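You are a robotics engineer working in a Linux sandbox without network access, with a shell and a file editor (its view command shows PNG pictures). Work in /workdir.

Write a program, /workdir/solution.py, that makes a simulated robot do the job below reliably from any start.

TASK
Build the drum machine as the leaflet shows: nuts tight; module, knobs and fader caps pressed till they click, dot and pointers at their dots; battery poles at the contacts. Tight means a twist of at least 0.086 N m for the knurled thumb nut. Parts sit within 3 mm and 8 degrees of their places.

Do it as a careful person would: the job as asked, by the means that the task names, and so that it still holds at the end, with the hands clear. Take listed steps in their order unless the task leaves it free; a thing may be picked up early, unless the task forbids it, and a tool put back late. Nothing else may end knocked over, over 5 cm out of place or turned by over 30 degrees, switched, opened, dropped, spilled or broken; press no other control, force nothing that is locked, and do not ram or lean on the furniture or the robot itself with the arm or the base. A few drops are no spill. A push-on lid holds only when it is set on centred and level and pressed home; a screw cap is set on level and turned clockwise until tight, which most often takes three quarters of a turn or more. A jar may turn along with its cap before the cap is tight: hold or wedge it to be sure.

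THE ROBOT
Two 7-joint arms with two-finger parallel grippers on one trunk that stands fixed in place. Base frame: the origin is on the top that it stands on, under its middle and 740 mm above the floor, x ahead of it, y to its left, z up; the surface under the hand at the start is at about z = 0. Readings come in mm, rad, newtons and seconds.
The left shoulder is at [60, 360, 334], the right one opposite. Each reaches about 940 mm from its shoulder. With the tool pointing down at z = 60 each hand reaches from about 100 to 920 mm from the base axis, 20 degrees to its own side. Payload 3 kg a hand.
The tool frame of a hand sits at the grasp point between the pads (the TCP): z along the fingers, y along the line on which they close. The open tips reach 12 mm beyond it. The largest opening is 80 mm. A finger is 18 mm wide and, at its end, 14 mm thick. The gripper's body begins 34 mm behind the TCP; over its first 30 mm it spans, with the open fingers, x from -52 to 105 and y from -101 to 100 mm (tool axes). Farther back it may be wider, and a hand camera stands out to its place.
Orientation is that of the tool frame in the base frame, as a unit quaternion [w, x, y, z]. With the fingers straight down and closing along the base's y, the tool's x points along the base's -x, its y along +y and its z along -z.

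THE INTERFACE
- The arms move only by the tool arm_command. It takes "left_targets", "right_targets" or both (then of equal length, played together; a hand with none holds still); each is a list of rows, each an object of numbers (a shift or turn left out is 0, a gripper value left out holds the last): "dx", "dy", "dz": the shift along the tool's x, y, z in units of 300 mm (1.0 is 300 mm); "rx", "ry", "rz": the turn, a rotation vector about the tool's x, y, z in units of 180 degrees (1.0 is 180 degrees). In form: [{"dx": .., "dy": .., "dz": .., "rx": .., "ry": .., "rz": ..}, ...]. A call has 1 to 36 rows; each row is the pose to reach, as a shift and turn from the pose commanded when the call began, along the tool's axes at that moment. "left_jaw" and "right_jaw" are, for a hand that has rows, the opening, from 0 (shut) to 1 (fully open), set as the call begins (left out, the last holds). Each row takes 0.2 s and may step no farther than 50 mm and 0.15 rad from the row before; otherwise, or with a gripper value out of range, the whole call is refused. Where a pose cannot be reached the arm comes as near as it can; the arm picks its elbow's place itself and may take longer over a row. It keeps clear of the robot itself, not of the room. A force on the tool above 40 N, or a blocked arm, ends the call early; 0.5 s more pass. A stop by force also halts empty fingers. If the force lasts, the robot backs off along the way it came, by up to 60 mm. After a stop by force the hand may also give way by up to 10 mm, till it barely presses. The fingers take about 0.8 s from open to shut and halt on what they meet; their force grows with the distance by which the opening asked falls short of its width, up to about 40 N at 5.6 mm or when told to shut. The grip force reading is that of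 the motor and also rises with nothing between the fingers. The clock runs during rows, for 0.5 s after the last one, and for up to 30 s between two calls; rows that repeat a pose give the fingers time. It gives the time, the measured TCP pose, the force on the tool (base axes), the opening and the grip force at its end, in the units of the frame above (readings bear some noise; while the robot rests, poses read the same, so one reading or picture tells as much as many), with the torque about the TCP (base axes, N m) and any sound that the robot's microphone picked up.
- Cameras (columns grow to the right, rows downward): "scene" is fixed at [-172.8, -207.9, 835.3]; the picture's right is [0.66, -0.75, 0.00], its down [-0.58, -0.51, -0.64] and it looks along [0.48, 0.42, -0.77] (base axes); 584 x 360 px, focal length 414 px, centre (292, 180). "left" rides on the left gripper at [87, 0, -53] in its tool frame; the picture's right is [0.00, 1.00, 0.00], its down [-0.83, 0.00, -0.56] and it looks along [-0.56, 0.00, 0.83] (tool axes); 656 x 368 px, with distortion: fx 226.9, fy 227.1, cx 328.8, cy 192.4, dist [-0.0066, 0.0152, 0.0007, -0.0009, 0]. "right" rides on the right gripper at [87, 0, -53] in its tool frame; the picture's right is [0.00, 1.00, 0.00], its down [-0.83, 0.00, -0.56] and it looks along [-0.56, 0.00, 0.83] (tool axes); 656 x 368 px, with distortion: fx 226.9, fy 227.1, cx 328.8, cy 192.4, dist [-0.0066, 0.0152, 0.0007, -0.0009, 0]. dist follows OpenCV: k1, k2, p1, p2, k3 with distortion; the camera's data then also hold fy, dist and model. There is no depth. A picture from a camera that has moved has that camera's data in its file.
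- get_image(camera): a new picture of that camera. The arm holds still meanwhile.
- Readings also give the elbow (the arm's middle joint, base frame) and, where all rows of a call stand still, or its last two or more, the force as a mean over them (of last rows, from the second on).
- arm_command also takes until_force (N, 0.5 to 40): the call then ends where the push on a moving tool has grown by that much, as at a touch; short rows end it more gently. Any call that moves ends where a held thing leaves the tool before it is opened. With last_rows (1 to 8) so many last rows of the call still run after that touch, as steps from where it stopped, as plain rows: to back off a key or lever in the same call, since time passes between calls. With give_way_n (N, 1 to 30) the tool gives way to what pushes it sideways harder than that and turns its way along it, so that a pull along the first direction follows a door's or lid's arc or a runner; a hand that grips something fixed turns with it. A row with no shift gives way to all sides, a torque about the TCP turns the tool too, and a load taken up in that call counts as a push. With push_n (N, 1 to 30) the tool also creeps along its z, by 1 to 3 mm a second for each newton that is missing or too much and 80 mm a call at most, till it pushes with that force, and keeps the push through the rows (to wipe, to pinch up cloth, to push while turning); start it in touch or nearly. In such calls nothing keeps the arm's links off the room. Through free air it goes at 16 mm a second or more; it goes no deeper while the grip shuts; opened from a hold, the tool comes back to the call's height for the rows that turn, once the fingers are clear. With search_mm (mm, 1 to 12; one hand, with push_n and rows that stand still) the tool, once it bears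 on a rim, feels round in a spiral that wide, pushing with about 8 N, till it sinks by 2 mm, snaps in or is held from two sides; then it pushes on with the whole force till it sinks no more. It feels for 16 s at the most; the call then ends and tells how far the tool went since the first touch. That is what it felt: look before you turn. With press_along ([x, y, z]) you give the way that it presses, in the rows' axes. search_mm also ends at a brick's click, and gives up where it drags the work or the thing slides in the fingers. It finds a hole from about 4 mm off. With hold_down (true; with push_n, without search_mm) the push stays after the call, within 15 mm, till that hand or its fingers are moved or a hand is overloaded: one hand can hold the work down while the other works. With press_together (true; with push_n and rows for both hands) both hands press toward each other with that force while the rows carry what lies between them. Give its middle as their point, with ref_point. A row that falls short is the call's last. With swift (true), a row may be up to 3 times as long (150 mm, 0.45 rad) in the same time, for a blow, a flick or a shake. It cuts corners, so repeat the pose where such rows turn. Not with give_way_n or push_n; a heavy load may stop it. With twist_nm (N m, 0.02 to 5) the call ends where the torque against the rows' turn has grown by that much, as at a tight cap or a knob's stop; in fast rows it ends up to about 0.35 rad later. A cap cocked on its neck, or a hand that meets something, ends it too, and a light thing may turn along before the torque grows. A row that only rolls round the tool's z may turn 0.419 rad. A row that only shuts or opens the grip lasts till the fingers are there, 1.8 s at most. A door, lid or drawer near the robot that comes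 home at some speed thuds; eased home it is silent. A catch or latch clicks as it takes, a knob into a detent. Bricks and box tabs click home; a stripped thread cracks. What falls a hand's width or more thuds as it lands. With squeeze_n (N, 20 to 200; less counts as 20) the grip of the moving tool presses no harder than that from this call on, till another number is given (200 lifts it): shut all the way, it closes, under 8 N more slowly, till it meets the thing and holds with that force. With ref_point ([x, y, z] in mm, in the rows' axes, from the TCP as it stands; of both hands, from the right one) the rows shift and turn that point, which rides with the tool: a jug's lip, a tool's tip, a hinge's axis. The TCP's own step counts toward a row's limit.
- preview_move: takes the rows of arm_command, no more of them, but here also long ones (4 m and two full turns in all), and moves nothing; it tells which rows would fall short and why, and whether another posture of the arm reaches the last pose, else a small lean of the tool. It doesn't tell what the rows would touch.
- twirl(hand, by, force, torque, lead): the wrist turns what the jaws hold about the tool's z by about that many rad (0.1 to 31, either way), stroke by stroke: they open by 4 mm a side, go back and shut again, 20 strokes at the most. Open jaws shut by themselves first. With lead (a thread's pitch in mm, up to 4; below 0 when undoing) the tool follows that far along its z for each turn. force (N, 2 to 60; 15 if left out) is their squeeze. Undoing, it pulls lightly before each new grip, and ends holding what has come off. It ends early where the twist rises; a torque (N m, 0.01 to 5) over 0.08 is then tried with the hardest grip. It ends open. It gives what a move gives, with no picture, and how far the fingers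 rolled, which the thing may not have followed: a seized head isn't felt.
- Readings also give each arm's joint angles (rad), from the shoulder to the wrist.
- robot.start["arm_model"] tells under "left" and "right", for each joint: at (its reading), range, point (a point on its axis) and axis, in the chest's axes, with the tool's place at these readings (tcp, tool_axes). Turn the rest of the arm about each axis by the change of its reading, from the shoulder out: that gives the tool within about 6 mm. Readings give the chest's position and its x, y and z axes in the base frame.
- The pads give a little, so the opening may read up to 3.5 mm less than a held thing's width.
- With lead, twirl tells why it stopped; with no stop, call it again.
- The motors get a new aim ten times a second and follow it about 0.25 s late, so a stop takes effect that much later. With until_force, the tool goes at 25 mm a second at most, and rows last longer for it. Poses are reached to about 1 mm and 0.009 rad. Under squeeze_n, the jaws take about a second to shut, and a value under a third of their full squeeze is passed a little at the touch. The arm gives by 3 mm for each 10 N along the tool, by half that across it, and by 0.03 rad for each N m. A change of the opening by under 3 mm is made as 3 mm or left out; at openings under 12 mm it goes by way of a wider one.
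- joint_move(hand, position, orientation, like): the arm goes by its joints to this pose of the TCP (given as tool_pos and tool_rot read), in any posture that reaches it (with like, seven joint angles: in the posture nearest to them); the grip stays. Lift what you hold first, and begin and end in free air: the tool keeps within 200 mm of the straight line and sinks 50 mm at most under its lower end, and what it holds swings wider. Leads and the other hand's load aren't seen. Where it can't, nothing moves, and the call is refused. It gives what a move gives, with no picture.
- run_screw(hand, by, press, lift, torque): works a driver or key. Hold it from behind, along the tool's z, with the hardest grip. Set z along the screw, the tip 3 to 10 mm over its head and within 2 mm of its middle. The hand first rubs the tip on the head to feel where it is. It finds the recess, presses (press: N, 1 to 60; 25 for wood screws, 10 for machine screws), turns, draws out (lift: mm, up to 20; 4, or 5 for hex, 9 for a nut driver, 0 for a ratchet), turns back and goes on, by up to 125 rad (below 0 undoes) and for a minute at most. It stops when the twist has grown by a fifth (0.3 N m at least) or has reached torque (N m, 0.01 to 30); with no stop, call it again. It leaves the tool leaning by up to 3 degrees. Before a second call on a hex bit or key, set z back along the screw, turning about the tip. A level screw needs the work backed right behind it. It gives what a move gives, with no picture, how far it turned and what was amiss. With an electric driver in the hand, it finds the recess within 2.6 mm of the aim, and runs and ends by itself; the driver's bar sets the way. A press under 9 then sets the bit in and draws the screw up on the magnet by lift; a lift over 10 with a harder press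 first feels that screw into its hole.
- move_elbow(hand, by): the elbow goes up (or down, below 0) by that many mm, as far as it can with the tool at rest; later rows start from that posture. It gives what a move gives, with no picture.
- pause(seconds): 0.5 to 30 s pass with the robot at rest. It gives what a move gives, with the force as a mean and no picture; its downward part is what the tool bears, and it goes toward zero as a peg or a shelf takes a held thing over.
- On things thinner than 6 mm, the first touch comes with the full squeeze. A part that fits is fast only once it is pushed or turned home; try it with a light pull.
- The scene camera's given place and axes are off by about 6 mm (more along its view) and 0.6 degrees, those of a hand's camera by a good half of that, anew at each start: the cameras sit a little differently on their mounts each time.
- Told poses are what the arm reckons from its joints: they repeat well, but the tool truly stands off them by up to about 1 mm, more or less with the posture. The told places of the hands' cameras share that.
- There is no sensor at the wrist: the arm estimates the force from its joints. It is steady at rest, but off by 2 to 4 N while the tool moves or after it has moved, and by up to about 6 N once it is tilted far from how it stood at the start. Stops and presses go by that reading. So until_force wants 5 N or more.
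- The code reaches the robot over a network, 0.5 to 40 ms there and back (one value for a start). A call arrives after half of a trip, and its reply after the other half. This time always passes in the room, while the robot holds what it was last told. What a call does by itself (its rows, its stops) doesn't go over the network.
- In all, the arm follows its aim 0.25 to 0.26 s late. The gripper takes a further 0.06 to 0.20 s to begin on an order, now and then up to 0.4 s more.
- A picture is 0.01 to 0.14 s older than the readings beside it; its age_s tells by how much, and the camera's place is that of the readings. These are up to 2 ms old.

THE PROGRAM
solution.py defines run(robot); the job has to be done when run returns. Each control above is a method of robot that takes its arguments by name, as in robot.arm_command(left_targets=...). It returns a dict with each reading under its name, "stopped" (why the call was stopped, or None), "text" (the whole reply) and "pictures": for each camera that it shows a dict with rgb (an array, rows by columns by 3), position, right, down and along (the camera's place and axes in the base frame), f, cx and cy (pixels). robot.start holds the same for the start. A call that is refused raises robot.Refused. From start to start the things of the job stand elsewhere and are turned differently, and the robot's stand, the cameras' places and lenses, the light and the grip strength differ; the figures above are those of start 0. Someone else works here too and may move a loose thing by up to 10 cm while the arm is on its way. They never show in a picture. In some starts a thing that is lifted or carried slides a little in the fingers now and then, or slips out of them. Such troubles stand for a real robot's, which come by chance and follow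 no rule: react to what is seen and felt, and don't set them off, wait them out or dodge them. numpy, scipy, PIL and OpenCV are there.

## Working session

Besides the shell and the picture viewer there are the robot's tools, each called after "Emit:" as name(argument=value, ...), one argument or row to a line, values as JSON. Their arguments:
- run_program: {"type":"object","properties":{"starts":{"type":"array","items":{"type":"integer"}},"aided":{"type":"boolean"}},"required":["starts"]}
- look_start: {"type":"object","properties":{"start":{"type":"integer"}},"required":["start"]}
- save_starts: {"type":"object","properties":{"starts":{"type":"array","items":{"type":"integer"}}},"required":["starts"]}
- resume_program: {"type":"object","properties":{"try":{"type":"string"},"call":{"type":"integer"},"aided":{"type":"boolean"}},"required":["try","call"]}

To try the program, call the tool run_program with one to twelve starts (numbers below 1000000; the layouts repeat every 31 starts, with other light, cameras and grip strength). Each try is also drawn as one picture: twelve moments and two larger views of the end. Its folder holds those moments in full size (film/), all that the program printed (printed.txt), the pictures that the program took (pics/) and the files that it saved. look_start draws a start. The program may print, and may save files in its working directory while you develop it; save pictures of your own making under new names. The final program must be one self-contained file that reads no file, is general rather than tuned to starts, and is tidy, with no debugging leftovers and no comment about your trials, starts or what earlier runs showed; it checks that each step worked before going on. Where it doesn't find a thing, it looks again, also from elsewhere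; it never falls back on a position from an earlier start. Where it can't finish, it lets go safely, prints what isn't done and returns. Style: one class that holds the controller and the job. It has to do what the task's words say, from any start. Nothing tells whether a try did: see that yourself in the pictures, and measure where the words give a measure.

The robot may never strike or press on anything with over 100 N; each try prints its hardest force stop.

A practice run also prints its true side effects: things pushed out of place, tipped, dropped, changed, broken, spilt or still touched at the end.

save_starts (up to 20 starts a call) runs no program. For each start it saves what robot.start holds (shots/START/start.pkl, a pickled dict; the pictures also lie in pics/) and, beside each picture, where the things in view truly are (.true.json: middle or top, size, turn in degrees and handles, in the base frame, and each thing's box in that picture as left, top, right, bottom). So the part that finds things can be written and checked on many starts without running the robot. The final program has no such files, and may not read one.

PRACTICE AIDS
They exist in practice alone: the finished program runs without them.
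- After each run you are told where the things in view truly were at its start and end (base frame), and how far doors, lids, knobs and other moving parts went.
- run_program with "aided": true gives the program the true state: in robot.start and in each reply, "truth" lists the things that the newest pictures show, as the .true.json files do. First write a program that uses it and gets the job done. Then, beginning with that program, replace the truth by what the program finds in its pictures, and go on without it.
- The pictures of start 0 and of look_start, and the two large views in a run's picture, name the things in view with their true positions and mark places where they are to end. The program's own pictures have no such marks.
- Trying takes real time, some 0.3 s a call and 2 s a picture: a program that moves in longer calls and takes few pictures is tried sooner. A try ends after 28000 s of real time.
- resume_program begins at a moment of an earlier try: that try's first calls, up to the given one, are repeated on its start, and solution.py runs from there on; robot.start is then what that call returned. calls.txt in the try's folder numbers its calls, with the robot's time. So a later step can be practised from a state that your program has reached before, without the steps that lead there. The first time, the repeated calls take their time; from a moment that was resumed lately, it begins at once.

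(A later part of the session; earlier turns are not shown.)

```bash
cd /workdir; cat src/00_head.py src/30_motion.py src/35_travel.py
```

```text
"""Builds the drum machine kit with two arms, from their cameras and force readings alone.

Lengths are in mm, joint angles in rad and yaws in degrees. A pose is a 4x4 matrix in the base
frame. The case's frame lies on the table under its middle, with x along the row of knobs and y
toward them; a part's frame lies under its middle and is parallel to the case's once it is fitted.
"""
from contextlib import contextmanager, suppress
from itertools import product
from types import SimpleNamespace

import cv2
import numpy as np
from scipy import ndimage
from scipy.optimize import least_squares
from scipy.sparse.csgraph import shortest_path
from scipy.spatial.transform import Rotation

HANDS = ("left", "right")
POINTING_DOWN = np.diag([-1.0, 1.0, -1.0, 1.0])
ON_TABLE = np.eye(6)[[0, 1, 5]]     # the twists that a standing thing can make
TIP = 12.0          # finger tips beyond the tool's origin
FINGER = 14.0       # thickness of a finger at its end
FULL_OPENING = 80.0
CAMERA = np.array([87.0, 0.0, -53.0])
GAMMA = 2.2         # of the pictures
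SURVEY_HEIGHT = 440.0
SURVEY_SPOTS = {"left": [(230, 650), (440, 640), (650, 520), (650, 190), (400, 270), (170, 160)],
                "right": [(170, -140), (390, -60), (650, -120), (650, -430), (440, -400), (270, -520)]}

ROOM_GAP = 2.5      # least room to other things where a hand works
WAY_GAP = 15.0      # and on its way there
ROBOT_GAP = 20.0    # least room to the robot's own body, to begin with
SWING_GAP = 55.0    # and what a move by the joints needs
SLACK = 1.5         # by which a move that has been planned may get tighter before it is given up
GRIP_ROOM = 6.0     # between each open finger and the part that it is to take
CARRY_HEIGHT = 75.0     # of a carried part's foot: over all of the kit
LOW_CARRY_HEIGHT = 62.0     # close to its own shoulder, a hand cannot lift higher
PLATE_HEIGHT = 137.0    # of the tool that carries the plate
SURE = 0.45         # the share of a model's edges that a picture has to show
UPRIGHT = 0.72      # and that of a small part's top, if it stands the right way up
FLIP = 8.0          # the cost of a posture with the wrist turned over; an easy one costs about 1
ATTEMPTS = 30       # at each step of the job

# The arm stretched upright, from the shoulder: elbow, wrist from the elbow, tool from the wrist.
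UPPER_ARM = np.array([82.5, 0.0, 316.0])
FOREARM = np.array([-82.5, 0.0, 384.0])
WRIST = np.array([-88.0, 0.0, 207.0])

# Spheres that cover an arm and its hand, as (link, x, y, z, radius). Link 2 is placed from the
# shoulder, 3 from the elbow, 4 and 5 from the wrist and 6 is the tool's frame.
ARM_SPHERES = np.array(
    [(0, 0, y, 0, 58) for y in (-62, 62)] + [(2, 0, 0, z, 60) for z in (110, 210)]
    + [(2, 82, y, 316, 58) for y in (-50, 50)] + [(3, -82, 0, z, 58) for z in (80, 150)]
    + [(4, 0, 55, -120, 42), (4, 0, 62, -10, 52), (5, 0, 0, 0, 52)]
    + [(6, 0, 0, -240, 48), (6, 0, 0, -185, 48), (6, 0, 0, -130, 53)]
    + [(6, 0, y, -66, 32) for y in (-72, -36, 0, 36, 72)]
    + [(6, 0, y, z, 16) for y in (-87, 87) for z in (-48, -85)]
    + [(6, -42, y, z, 15) for y in (-10, 10) for z in (-55, -75)] + [(6, 55, 0, -70, 20), (6, 92, 0, -66, 21)], float)
HAND_SPHERES = ARM_SPHERES[ARM_SPHERES[:, 0] == 6, 1:]
# Those of a shut finger, as (x, y, z, radius) in the tool's frame.
FINGER_SPHERES = np.array([(-4, 7, 5, 7.5), (4, 7, 5, 7.5), (0, 9, -7, 10), (0, 14, -22, 14)], float)
# The camera's post between the arms.
POST_SPHERES = np.array([(0, 0, 0, 53), (0, 0, 40, 46)]
                        + [(x, y, 91, 16) for x in range(-123, 58, 18) for y in (-14, 14)]
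                        + [(-0.255 * z, 0, 100 + z, 22) for z in range(0, 900, 30)], float)

# The map of the room: its corner, cell size and extent, and the heights at which it is carved.
MAP_CORNER = np.array([-100.0, -1000.0])
MAP_CELL = 5.0
MAP_SHAPE = (200, 420)
MAP_LEVELS = np.r_[0:130:10, 140:300:20].astype(float)
LEAFLET_LEAN = 27.0

# The kit, in the case's frame.
SWITCHES = [(x, y) for y in (-18.0, -64.0) for x in (-43.0, 0.0, 43.0)]
STUDS = [(-92.0, 75.0), (92.0, -75.0), (92.0, 75.0), (-92.0, -75.0)]
SHAFTS = [(x, 68.0) for x in (-54.0, -18.0, 18.0, 54.0)]
STEMS = [(-87.0, -13.0), (87.0, 12.0)]
SOCKET = (46.0, 29.0)
HOLDER = (-33.3, 29.0)
HANDLE = (0.0, 29.0)

# The job in the leaflet's order: each part's kind and colour, and where its foot is to be.
STEPS = [SimpleNamespace(kind=kind, colour=colour, seat=(*place, height)) for kind, colours, places, height in [
    ("module", ["purple"], [SOCKET], 17.2),
    ("battery", ["orange"], [HOLDER], 18.0),
    ("pad", ["blue", "yellow", "red", "red", "blue", "yellow"], SWITCHES, 28.0),
    ("plate", ["cream"], [(0.0, 0.0)], 36.0),
    ("nut", ["yellow"] * 4, STUDS, 39.0),
    ("knob", ["black", "teal", "black", "teal"], SHAFTS, 40.0),
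    ("cap", ["orange"] * 2, STEMS, 40.0)] for colour, place in zip(colours, places)]

# How the parts are handled. tips: height of the finger tips over the foot. grips: yaws of the tool
# on the part. turn: degrees by which the part may sit turned. entry, rest: height of the foot where
# the part meets its seat, and where it is let go or pressed. push: newtons that make it click.
# free: by how much the jaws open to let go of it.
HANDLING = {kind: SimpleNamespace(tips=tips, grips=grips, turn=turn, entry=entry, rest=rest, push=push, free=free)
            for kind, tips, grips, turn, entry, rest, push, free in [
                ("module", 7.5, (0, 180), 360, 24.0, 18.2, 24, 5.0),
                ("battery", 10.0, (0, 180), 360, 28.0, 18.0, 0, 3.8),
                ("pad", 11.0, (0, 90, 180, 270), 90, 36.0, 33.5, 0, 5.0),
                ("plate", 5.5, (0, 180), 360, 52.0, 36.0, 0, 8.0),
                ("nut", 3.0, range(0, 360, 30), 30, 47.0, 43.5, 0, 9.0),
                ("knob", 5.0, (35, 50, 130, 145, 215, 230, 310, 325), 360, 52.0, 41.3, 24, 6.0),
                ("cap", 3.0, (0, 90, 180, 270), 180, 49.0, 40.9, 14, 8.0)]}
FREE_RUN = 2400.0       # degrees that a nut may run down its stud before it bears
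NUT_TORQUE = 0.13       # N m, half as much again as a tight nut needs
PITCH = 0.8

LEANS = (-34, -27, -20, -12, 0, 15, 30, 48)   # of the tool, to take a part that is hard to get at or to tip one over

# Solids as (length, width, foot, top, x, y, radius of the edges); a width of 0 makes a cylinder.
# Of the case, only the cheeks are fitted to pictures; "works" is all of it, for the fingers.
SOLIDS = {
    "pad": [(30.0, 30.0, 0.0, 17.6, 0, 0, 1.5), (34.0, 34.0, 0.0, 2.5, 0, 0, 0.3)],
    "nut": [(17.4, 0, 0.0, 12.0, 0, 0, 1.0)],
    "knob": [(18.3, 0, 0.0, 16.8, 0, 0, 1.0)],
    "cap": [(20.0, 13.0, 0.0, 14.0, 0, 0, 1.0)],
    "module": [(39.7, 17.6, 5.5, 15.1, 0, 0, 0.7)],
    "battery": [(45.6, 25.6, 0.0, 17.1, 2.6, 0, 2.0)],
    "plate": [(207.7, 179.9, 0.0, 3.1, 0, 0, 0.0), (55.8, 17.8, 3.1, 17.7, *HANDLE, 0.0)],
    "case": [(11.6, 185.5, 0.0, 38.7, x, 0, 1.5) for x in (-111.2, 111.2)],
    "works": [(length, width, 0.0, top, x, y, 0.0) for length, width, top, places in [
        (234, 186, 13, [(0, 0)]), (12, 186, 39, [(-111, 0), (111, 0)]), (234, 6, 36, [(0, -90), (0, 90)]),
        (131, 88, 28, [(0, -43.5)]), (16, 16, 31, SWITCHES), (56, 33, 25, [HOLDER]), (38, 18, 22, [SOCKET]),
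        (10, 72, 33, [(-87, 0), (87, 0)]), (3, 6, 49, STEMS), (15, 0, 31, SHAFTS), (6, 0, 52, SHAFTS),
        (7, 0, 47, STUDS)] for x, y in places],
}
# Colours beside the table's own, as (least hue, greatest hue, least saturation); see _tint.
COLOURS = {"red": (-12, 14, 0.7), "orange": (-55, 10, 0.3), "yellow": (-88, -51, 0.27), "blue": (95, 135, 0.35),
           "teal": (140, 181, 0.22), "purple": (45, 80, 0.33), "cream": (5, 55, 0.1)}
SHADOW_CAST = np.array([0.33, -0.94])   # the way in which the table's red and blue shift in shadows
# The small parts: how many there are of each, and by how many degrees each can turn and look the same.
STOCK = {("module", "purple"): 1, ("battery", "orange"): 1, ("pad", "red"): 2, ("pad", "blue"): 2,
         ("pad", "yellow"): 2, ("nut", "yellow"): 4, ("knob", "black"): 2, ("knob", "teal"): 2, ("cap", "orange"): 2}
SYMMETRY = {"pad": 90, "cap": 180, "module": 180, "battery": 180, "nut": 0, "knob": 0}
# The marks on the parts' tops, as (length, width, x, y, z), with the colour channel that shows
# each best and whether it is brighter (1) or darker (-1) there than the part.
MARKS = {kind: SimpleNamespace(shape=shape, channel=channel, sign=sign) for kind, shape, channel, sign in [
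    ("module", (7.8, 0, -13.35, 0.0, 15.1), 1, 1),
    ("battery", (10.5, 25.0, -14.15, 0.0, 17.1), 0, -1),
    ("nut", (5.0, 0, 0.0, 0.0, 12.0), 0, -1),
    ("knob", (2.8, 10.0, 0.0, 5.0, 17.2), 0, 1),
    ("cap", (18.4, 2.0, 0.0, 0.0, 14.1), 2, 1)]}
BATTERY_LENGTH = 48.4   # with its poles
# The case with all that it may come to hold.
BULK = {"case": [(234.0, 186.0, 0.0, 39.0, 0, 0, 0.0), (202.0, 168.0, 39.0, 54.0, 0, 0, 0.0),
                 (127.0, 19.0, 54.0, 57.0, 0, 68.0, 0.0)]}


class DrumMachineBuilder:
    """The controller of the two arms and the assembly job."""

    class Trouble(Exception):
        """A step did not work out."""

    def __init__(self, robot):
        self.robot = robot
        self.state = robot.start
        self.random = np.random.default_rng(0)
        self.arms = {hand: self._read_arm(hand) for hand in HANDS}
        self.aim = {hand: self._tool(hand) for hand in HANDS}
        self.mount = {hand: np.zeros(6) for hand in HANDS}
        self.held = dict.fromkeys(HANDS)
        self.lost = None
        self.barred = []
        self.leeway = 0.0
        self.berth = ROBOT_GAP
        self.gauged = None
        self.parked = set()
        self.clicked = False
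        self.placed = None
        self.shaken = False
        self.run = 0.0
        self.misgivings = 0
        self.table_tint = {}
        self.case = None
        self.loose = []
        self.steps = list(STEPS)
        self.done = []
        self.wall = 700.0
        self.solid = np.ones((len(MAP_LEVELS), *MAP_SHAPE), bool)
        self.distances = np.zeros(self.solid.shape, np.float32)

    # ------------------------------------------------------------------ moves

    def _call(self, control, **arguments):
        try:
            self.state = getattr(self.robot, control)(**arguments)
        except self.robot.Refused as refusal:
            raise self.Trouble(f"{control} was refused: {refusal}") from refusal
        self.clicked |= any(sound in self.state["text"].partition("heard:")[2] for sound in ("snap", "click"))
        for hand, held in self.held.items():
            if held and (self.state[hand + "_width"] < held.width - 5 or "left the tool" in str(self.state["stopped"])):
                self.held[hand], self.lost = None, SimpleNamespace(thing=held.thing, hand=hand)
                self.shaken = True
                raise self.Trouble(f"the {held.thing.kind} slipped out of the fingers")
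        return self.state

    def _play(self, hand, poses, opening=None, **options):
        """Takes a hand through poses in one call, and keeps track of the pose last commanded."""
        start = self.aim[hand]
        rows = []
        for pose in poses:
            twist = self._between(start, pose).reshape(2, 3) @ start[:3, :3] / [[300.0], [180.0]]
            rows.append(dict(zip(("dx", "dy", "dz", "rx", "ry", "rz"), twist.ravel().tolist())))
        options[hand + "_targets"] = rows
        if opening is not None:
            options[hand + "_jaw"] = float(np.clip(opening / FULL_OPENING, 0, 1))
        reply = self._call("arm_command", **options)
        cut = reply["stopped"] or "push_n" in options or "out of reach" in reply["text"]
        self.aim[hand] = self._tool(hand) if cut else poses[-1]
        self.berth += 4 * ("would meet" in reply["text"])
        return reply

    def _line(self, hand, *corners, step=40.0, rest=1, **options):
        """Moves a hand straight from pose to pose, by so many mm a row, and rests at the last for some rows."""
        poses = []
        for start, end in zip((self.aim[hand], *corners), corners):
            twist = self._between(start, end)
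            count = int(np.ceil(max(np.linalg.norm(twist[:3]) / step, np.linalg.norm(twist[3:]) / 7.5, 1)))
            poses += [self._twisted(start, twist * row / count) for row in range(1, count + 1)]
        return self._play(hand, poses + poses[-1:] * rest, **options)

    def _align(self, hand, pose):
        """Brings a hand level with a pose more closely than one move does, by coming in anew where it is off."""
        for _ in range(8):
            miss = self._between(self._tool(hand), pose)[:2]
            off = np.abs(miss) > 0.25
            if not off.any():
                return
            aim = self._shifted(self.aim[hand], *(0.4 * miss * off))
            self._play(hand, [self._shifted(aim, *(-3.0 * np.sign(miss) * off)), aim, aim])

    def _jaws(self, hand, opening, **options):
        self._play(hand, [self.aim[hand]], opening, **options)
        return self.state[hand + "_width"]

    def _swing(self, hand, pose, joints):
        """Goes by the joints to a pose, in the posture given; tells whether the robot took that on."""
        x, y, z, w = Rotation.from_matrix(pose[:3, :3]).as_quat().tolist()
        try:
            reply = self._call("joint_move", hand=hand, position=pose[:3, 3].tolist(), orientation=[w, x, y, z],
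                               like=(joints * self.arms[hand].signs).tolist())
        except self.Trouble:
            if self.lost:
                raise
            return False
        self.aim[hand] = self._tool(hand) if reply["stopped"] else pose
        self._expect_at(hand, pose)
        return True

    # ------------------------------------------------------------------ postures and routes

    def _reach(self, hand, poses, opening=FULL_OPENING, load=None, ignore=(), other_joints=None, near=None, slack=0.0):
        """The best posture in which a hand can go straight through some poses, or None.

        It is given for the last pose, with a cost for strain, tight room and the way from near.
        """
        if any(goal.hand == hand and (np.abs(self._between(goal.pose, poses[-1])) < [25, 25, 50, 5, 5, 10]).all()
               for goal in self.barred):
            return None
        joints = self._solve(hand, poses[0])
        joints = joints[(np.abs(joints[:, 2]) < 1.8) & (joints[:, 1] > -0.9)]
        if not len(joints):
            return None
        joints = joints[np.argsort(self._strain(hand, joints))]
        joints = np.vstack([joints[:2], joints[2::min(1 + len(joints) // 60, 4)]])[:60]
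        cost = FLIP * (np.abs(joints[:, 4]) > 1.5)
        for index, pose in enumerate(poses):
            if index:
                options = self._solve(hand, pose)
                if not len(options):
                    return None
                apart = np.abs(joints[:, None] - options).sum(2)
                joints, apart = options[apart.argmin(1)], apart.min(1)
                cost = np.where(apart < 1.3, cost + 6 * np.maximum(apart - 0.6, 0), np.inf)
            robot, room, heights = self._gaps(hand, joints, opening, load, ignore, other_joints)
            room = np.minimum(room, heights[:, :len(ARM_SPHERES)].min(1) - 2)
            cost += (self._strain(hand, joints) + 4 * np.maximum(1 - robot / (SWING_GAP + 20), 0) ** 2
                     + 3 * np.maximum(1 - room / 15, 0) ** 2 + 0.3 * np.maximum(ROBOT_GAP + 14 - robot, 0)) / len(poses)
            cost[(robot < self.berth - 2 * slack) | (room < ROOM_GAP - slack)] = np.inf
            if not np.isfinite(cost).any():
                return None
        if near is not None:
            cost += 0.08 * np.abs(joints - near).sum(1)
        best = cost.argmin()
        return SimpleNamespace(cost=cost[best], joints=joints[best], gap=robot[best], pose=poses[-1], hand=hand)

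    @staticmethod
    def _cheapest(options):
        return min((option for option in options if option), key=lambda option: option.cost, default=None)

    def _carried(self, hand):
        """The hand's opening, and points in its frame that outline what it holds."""
        held = self.held[hand]
        return self.state[hand + "_width"], held and self._outline(held.thing.kind, held.pose)

    def _outline(self, kind, pose):
        rings = [self._ring(length, width or length, x, y, z)
                 for length, width, foot, top, x, y, _ in SOLIDS[kind]
                 for z in ((foot,) if kind == "plate" else (foot, top))]
        return self._apply(pose, np.vstack([self._along(ring, 25.0)[:, :3] for ring in rings] + rings))

    def _leg(self, hand, start, end):
        """The least gaps, to the robot and to the room, on the straight way between two postures."""
        ends = self._chain(hand, [start, end]).tool[:, :3, 3]
        count = int(max(np.abs(end - start).max() / 0.07, np.linalg.norm(ends[1] - ends[0]) / 14, 1)) + 2
        joints = np.linspace(start, end, count)
        gaps = self._gaps(hand, joints, *self._carried(hand))
        robot, room, heights = map(np.min, gaps)
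        tools = self._chain(hand, joints).tool
        astray = np.linalg.norm(tools[:, :3, 3] - np.linspace(*ends, count), axis=1).max()
        tame = astray < 150 and tools[:, 2, 3].min() > ends[:, 2].min() - 30 and tools[:, 2, 2].max() < -0.6
        tame &= robot > SWING_GAP or abs(end[4] - start[4]) < 0.9
        return SimpleNamespace(robot=robot, room=min(room, heights - 5), tame=tame,
                               tools=tools, joints=joints, gaps=gaps[0])

    def _stopovers(self, hand, start, end, count):
        """Postures with the tool down, scattered along the way between two others."""
        ends = self._chain(hand, [start, end]).tool[:, :2, 3]
        found = []
        for share in np.clip(self.random.uniform(-0.25, 1.25, count), 0, 1):
            scatter = self.random.uniform(0, count / 200)
            joints = start + share * (end - start)
            tool = self._chain(hand, joints).tool[0]
            place = tool[:2, 3] + self.random.uniform() * ([1 - share, share] @ ends - tool[:2, 3])
            x, y, yaw = [*place, self._yaw(tool)] + scatter * self.random.normal(0, [130, 130, 40])
            height = max(tool[2, 3], CARRY_HEIGHT * self.random.uniform(1.2, 2.0)) + 300 * self.random.uniform() ** 2
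            found += self._nearest(hand, self._down(x, y, min(height, 600), yaw),
                                   joints + scatter * self.random.normal(0, 0.4, 7))
        return found

    def _nearest(self, hand, pose, joints):
        """The posture for a pose that is most like another, in a list that is empty if there is none."""
        options = self._solve(hand, pose)
        return list(options[np.argsort(np.abs(options - joints).sum(1) + 0.3 * self._strain(hand, options))[:1]])

    def _exits(self, hand, joints):
        """Postures a little way off from one, and those by which a wrist that is turned over turns back."""
        tool = self._chain(hand, joints).tool[0]
        found = [near for x, y, z in product((-70, 0, 70), (-70, 0, 70), (0, 45))
                 for near in self._nearest(hand, self._shifted(tool, x, y, z), joints)]
        if abs(joints[4]) > 1.2:
            toward = np.arctan2(*(tool[:2, 3] - self.arms[hand].shoulder[:2])[::-1])
            middle = self.arms[hand].limits[6].mean()
            found += [(toward + turn, 0.1, 0.0, 2.5, np.sign(joints[4]) * 2.75 * share, 0.54 - 1.08 * share,
                       last + (middle - last) * (1 - share) / 2)
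                      for turn in (-1.0, -0.5, 0.0, 0.5, 1.0) for share in (0.0, 0.5, 1.0)
                      for last in (joints[6], middle)]
        return found

    def _roomy(self, hand, postures):
        """Those of some postures that have room about them."""
        postures = np.reshape(postures, (-1, 7))
        robot, room, _ = self._gaps(hand, postures, *self._carried(hand))
        return postures[(robot > self.berth + 15) & (room > WAY_GAP)]

    def _route(self, hand, goal):
        """The quickest chain of postures to a goal whose legs are all clear, as those legs.

        While none is found, more postures are added and short legs are favoured more.
        """
        start = self._joints(hand)
        ends = [self._leg(hand, joints, joints) for joints in (start, goal)]
        nodes = np.array([start, goal])
        legs = {}
        for count, power in ((0, 1), (50, 1), (50, 2), (200, 2), (300, 3)):
            if count:
                exits = self._exits(hand, start) + self._exits(hand, goal) if len(nodes) == 2 else []
                nodes = np.vstack([nodes, self._roomy(hand, exits + self._stopovers(hand, start, goal, count))])
            places = self._chain(hand, nodes).tool[:, :3, 3]
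            spans = np.abs(nodes[:, None] - nodes).max(2)
            costs = 1.0 + spans ** power + 0.002 * np.linalg.norm(places[:, None] - places, axis=2)
            costs[np.abs(nodes[:, None, 4] - nodes[:, 4]) > (1.6 if count else 3.5)] = np.inf
            for _ in range(1 + count):
                before = shortest_path(costs, indices=0, return_predecessors=True)[1]
                if before[1] < 0:
                    break
                chain = [1]
                while chain[0]:
                    chain.insert(0, before[chain[0]])
                pairs = list(zip(chain, chain[1:]))
                for pair in pairs:
                    leg = legs[pair] = legs.get(pair) or self._leg(hand, *nodes[list(pair)])
                    tight = [ends[node] for node in pair if node < 2]
                    if (not leg.tame or leg.room < min([WAY_GAP] + [end.room - 1.5 for end in tight])
                            or leg.robot < min([self.berth + 12] + [end.robot - 3 for end in tight])):
                        costs[pair] = np.inf
                if all(np.isfinite(costs[pair]) for pair in pairs):
                    return [legs[pair] for pair in pairs]
        raise self.Trouble(f"the {hand} hand has no clear way")

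    def _travel(self, goal):
        """Takes a hand to a goal as _reach gives it. The plate may swing down in the fingers, so it stays higher."""
        hand = goal.hand
        stops = [goal]
        if self.held[hand] and self.held[hand].thing.kind == "plate":
            stops = self._above(hand, self._joints(hand)) + (self._above(hand, goal.joints) or stops)
        with self._trying(hand, goal.pose):
            for stop in stops:
                route = self._route(hand, stop.joints)
                route[-1].tools[-1] = stop.pose
                self.parked.discard(hand)
                for leg in route:
                    self._cover(hand, leg)

    def _above(self, hand, joints):
        """The goal at the plate's height over a posture, in a list that is empty if there is none or no need."""
        pose = self._chain(hand, joints).tool[0]
        rise = PLATE_HEIGHT - pose[2, 3]
        pose = self._shifted(pose, z=rise)
        return [SimpleNamespace(joints=near, pose=pose) for near in self._nearest(hand, pose, joints)
                if rise > 5 and np.abs(near - joints).max() < 0.5 and len(self._roomy(hand, near))]

    @contextmanager
    def _trying(self, hand, pose):
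        """Bars a hand from a pose if what it tries there does not work out."""
        try:
            yield
        except self.Trouble:
            self.barred += [] if self.lost else [SimpleNamespace(hand=hand, pose=pose)]
            raise

    def _cover(self, hand, leg):
        """Goes along a leg: by the joints, as far at a time as the robot takes on, and close to the robot by rows."""
        def first(flags, since):
            return since + np.argmax(np.r_[flags[since:], True])

        clear, reached, last = leg.gaps > SWING_GAP, 0, len(leg.gaps) - 1
        while reached < last:
            ahead, shortest = first(~clear, reached) - 1, min(last, 3)
            while ahead - reached >= shortest and not self._swing(hand, leg.tools[ahead], leg.joints[ahead]):
                ahead = (reached + ahead) // 2
            if ahead - reached < shortest:
                ahead = min(first(clear, reached + 5), last)
                self._follow(hand, leg.tools[reached + 1:ahead + 1])
            reached = ahead

    def _follow(self, hand, poses):
        """Goes by rows along a dense trail of poses."""
        rows = [self.aim[hand]]
        for pose, after in zip(poses, poses[1:]):
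            step = self._between(rows[-1], after)
            if np.linalg.norm(step[:3]) > 40 or np.linalg.norm(step[3:]) > 8:
                rows.append(pose)
        rows += list(poses[-1:])
        rows = [self._twisted(start, self._between(start, end) * share) for start, end in zip(rows, rows[1:])
                for share in ((0.5, 1.0) if np.linalg.norm(self._between(start, end)[3:]) > 8 else (1.0,))]
        for first in range(0, len(rows), 18):
            self._play(hand, rows[first:first + 18])
            self._expect_at(hand, rows[first:first + 18][-1])

    def _expect_at(self, hand, pose):
        miss = self._between(self._tool(hand), pose)
        if self.state["stopped"] or np.linalg.norm(miss[:3]) > 6 or np.linalg.norm(miss[3:]) > 4:
            raise self.Trouble(f"the {hand} hand did not arrive: {self.state['stopped'] or 'it fell short'}")

    def _back_off(self, hand):
        """Takes a hand that is close to the robot a little way off, by the roomiest way that the robot allows."""
        tried = []
        for _ in range(4):
            joints = self._joints(hand)
            here = self._leg(hand, joints, joints)
            legs = [self._leg(hand, joints, near) for near in self._exits(hand, joints)
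                    if here.robot < SWING_GAP and np.abs(near - joints).max() < 0.7]
            legs = [leg for leg in legs if leg.room > min(WAY_GAP, here.room - 1.5) and leg.robot > here.robot - 3
                    and leg.gaps[-1] > here.robot + 10
                    and all(np.linalg.norm(leg.tools[-1][:2, 3] - end) > 75 for end in tried)]
            if not legs:
                return
            way = max(legs, key=lambda leg: leg.gaps[-1]).tools[1:]
            tried.append(way[-1][:2, 3])
            try:
                return self._follow(hand, way)
            except self.Trouble:
                if self.lost or "would meet" not in self.state["text"]:
                    raise

    def _rest_posture(self, hand, point):
        """A posture up and out of the way, with the shoulder's slim side turned to a point."""
        arm = self.arms[hand]
        toward = np.arctan2(*(point[:2] - arm.shoulder[:2])[::-1])
        turn = arm.side * np.clip(arm.side * toward, -1.7, 0.3)
        outward = arm.side * 0.95 - turn
        return np.array([turn, -0.12, outward, 1.1, 0.0, 2.04 + 0.12 * np.cos(outward), 0.0])

    def _park(self, hand, point):
        if hand in self.parked and np.linalg.norm(point[:2] - self.arms[hand].shoulder[:2]) > 480:
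            return
        joints = self._rest_posture(hand, point)
        if np.abs(joints - self._joints(hand)).max() > 0.15:
            if hand in self.parked:
                self._back_off(self._other(hand))
            self._travel(SimpleNamespace(hand=hand, joints=joints, pose=self._chain(hand, joints).tool[0]))
        self.parked.add(hand)

    def _look(self, hand, x, y, height=SURVEY_HEIGHT):
        """A picture from about straight above a point, or None if the camera cannot get there."""
        poses = [self._down(0, 0, 0, yaw, pitch) for yaw in range(0, 360, 30) for pitch in (30, 10)]
        poses = [self._shifted(pose, *([x, y, height] - pose[:3, :3] @ CAMERA)) for pose in poses]
        for pitched in (poses[::2], poses[1::2]):
            goal = self._cheapest(self._reach(hand, [pose], *self._carried(hand), near=self._joints(hand))
                                  for pose in pitched)
            if goal:
                self._travel(goal)
                return self._snap(hand)
        return None
```

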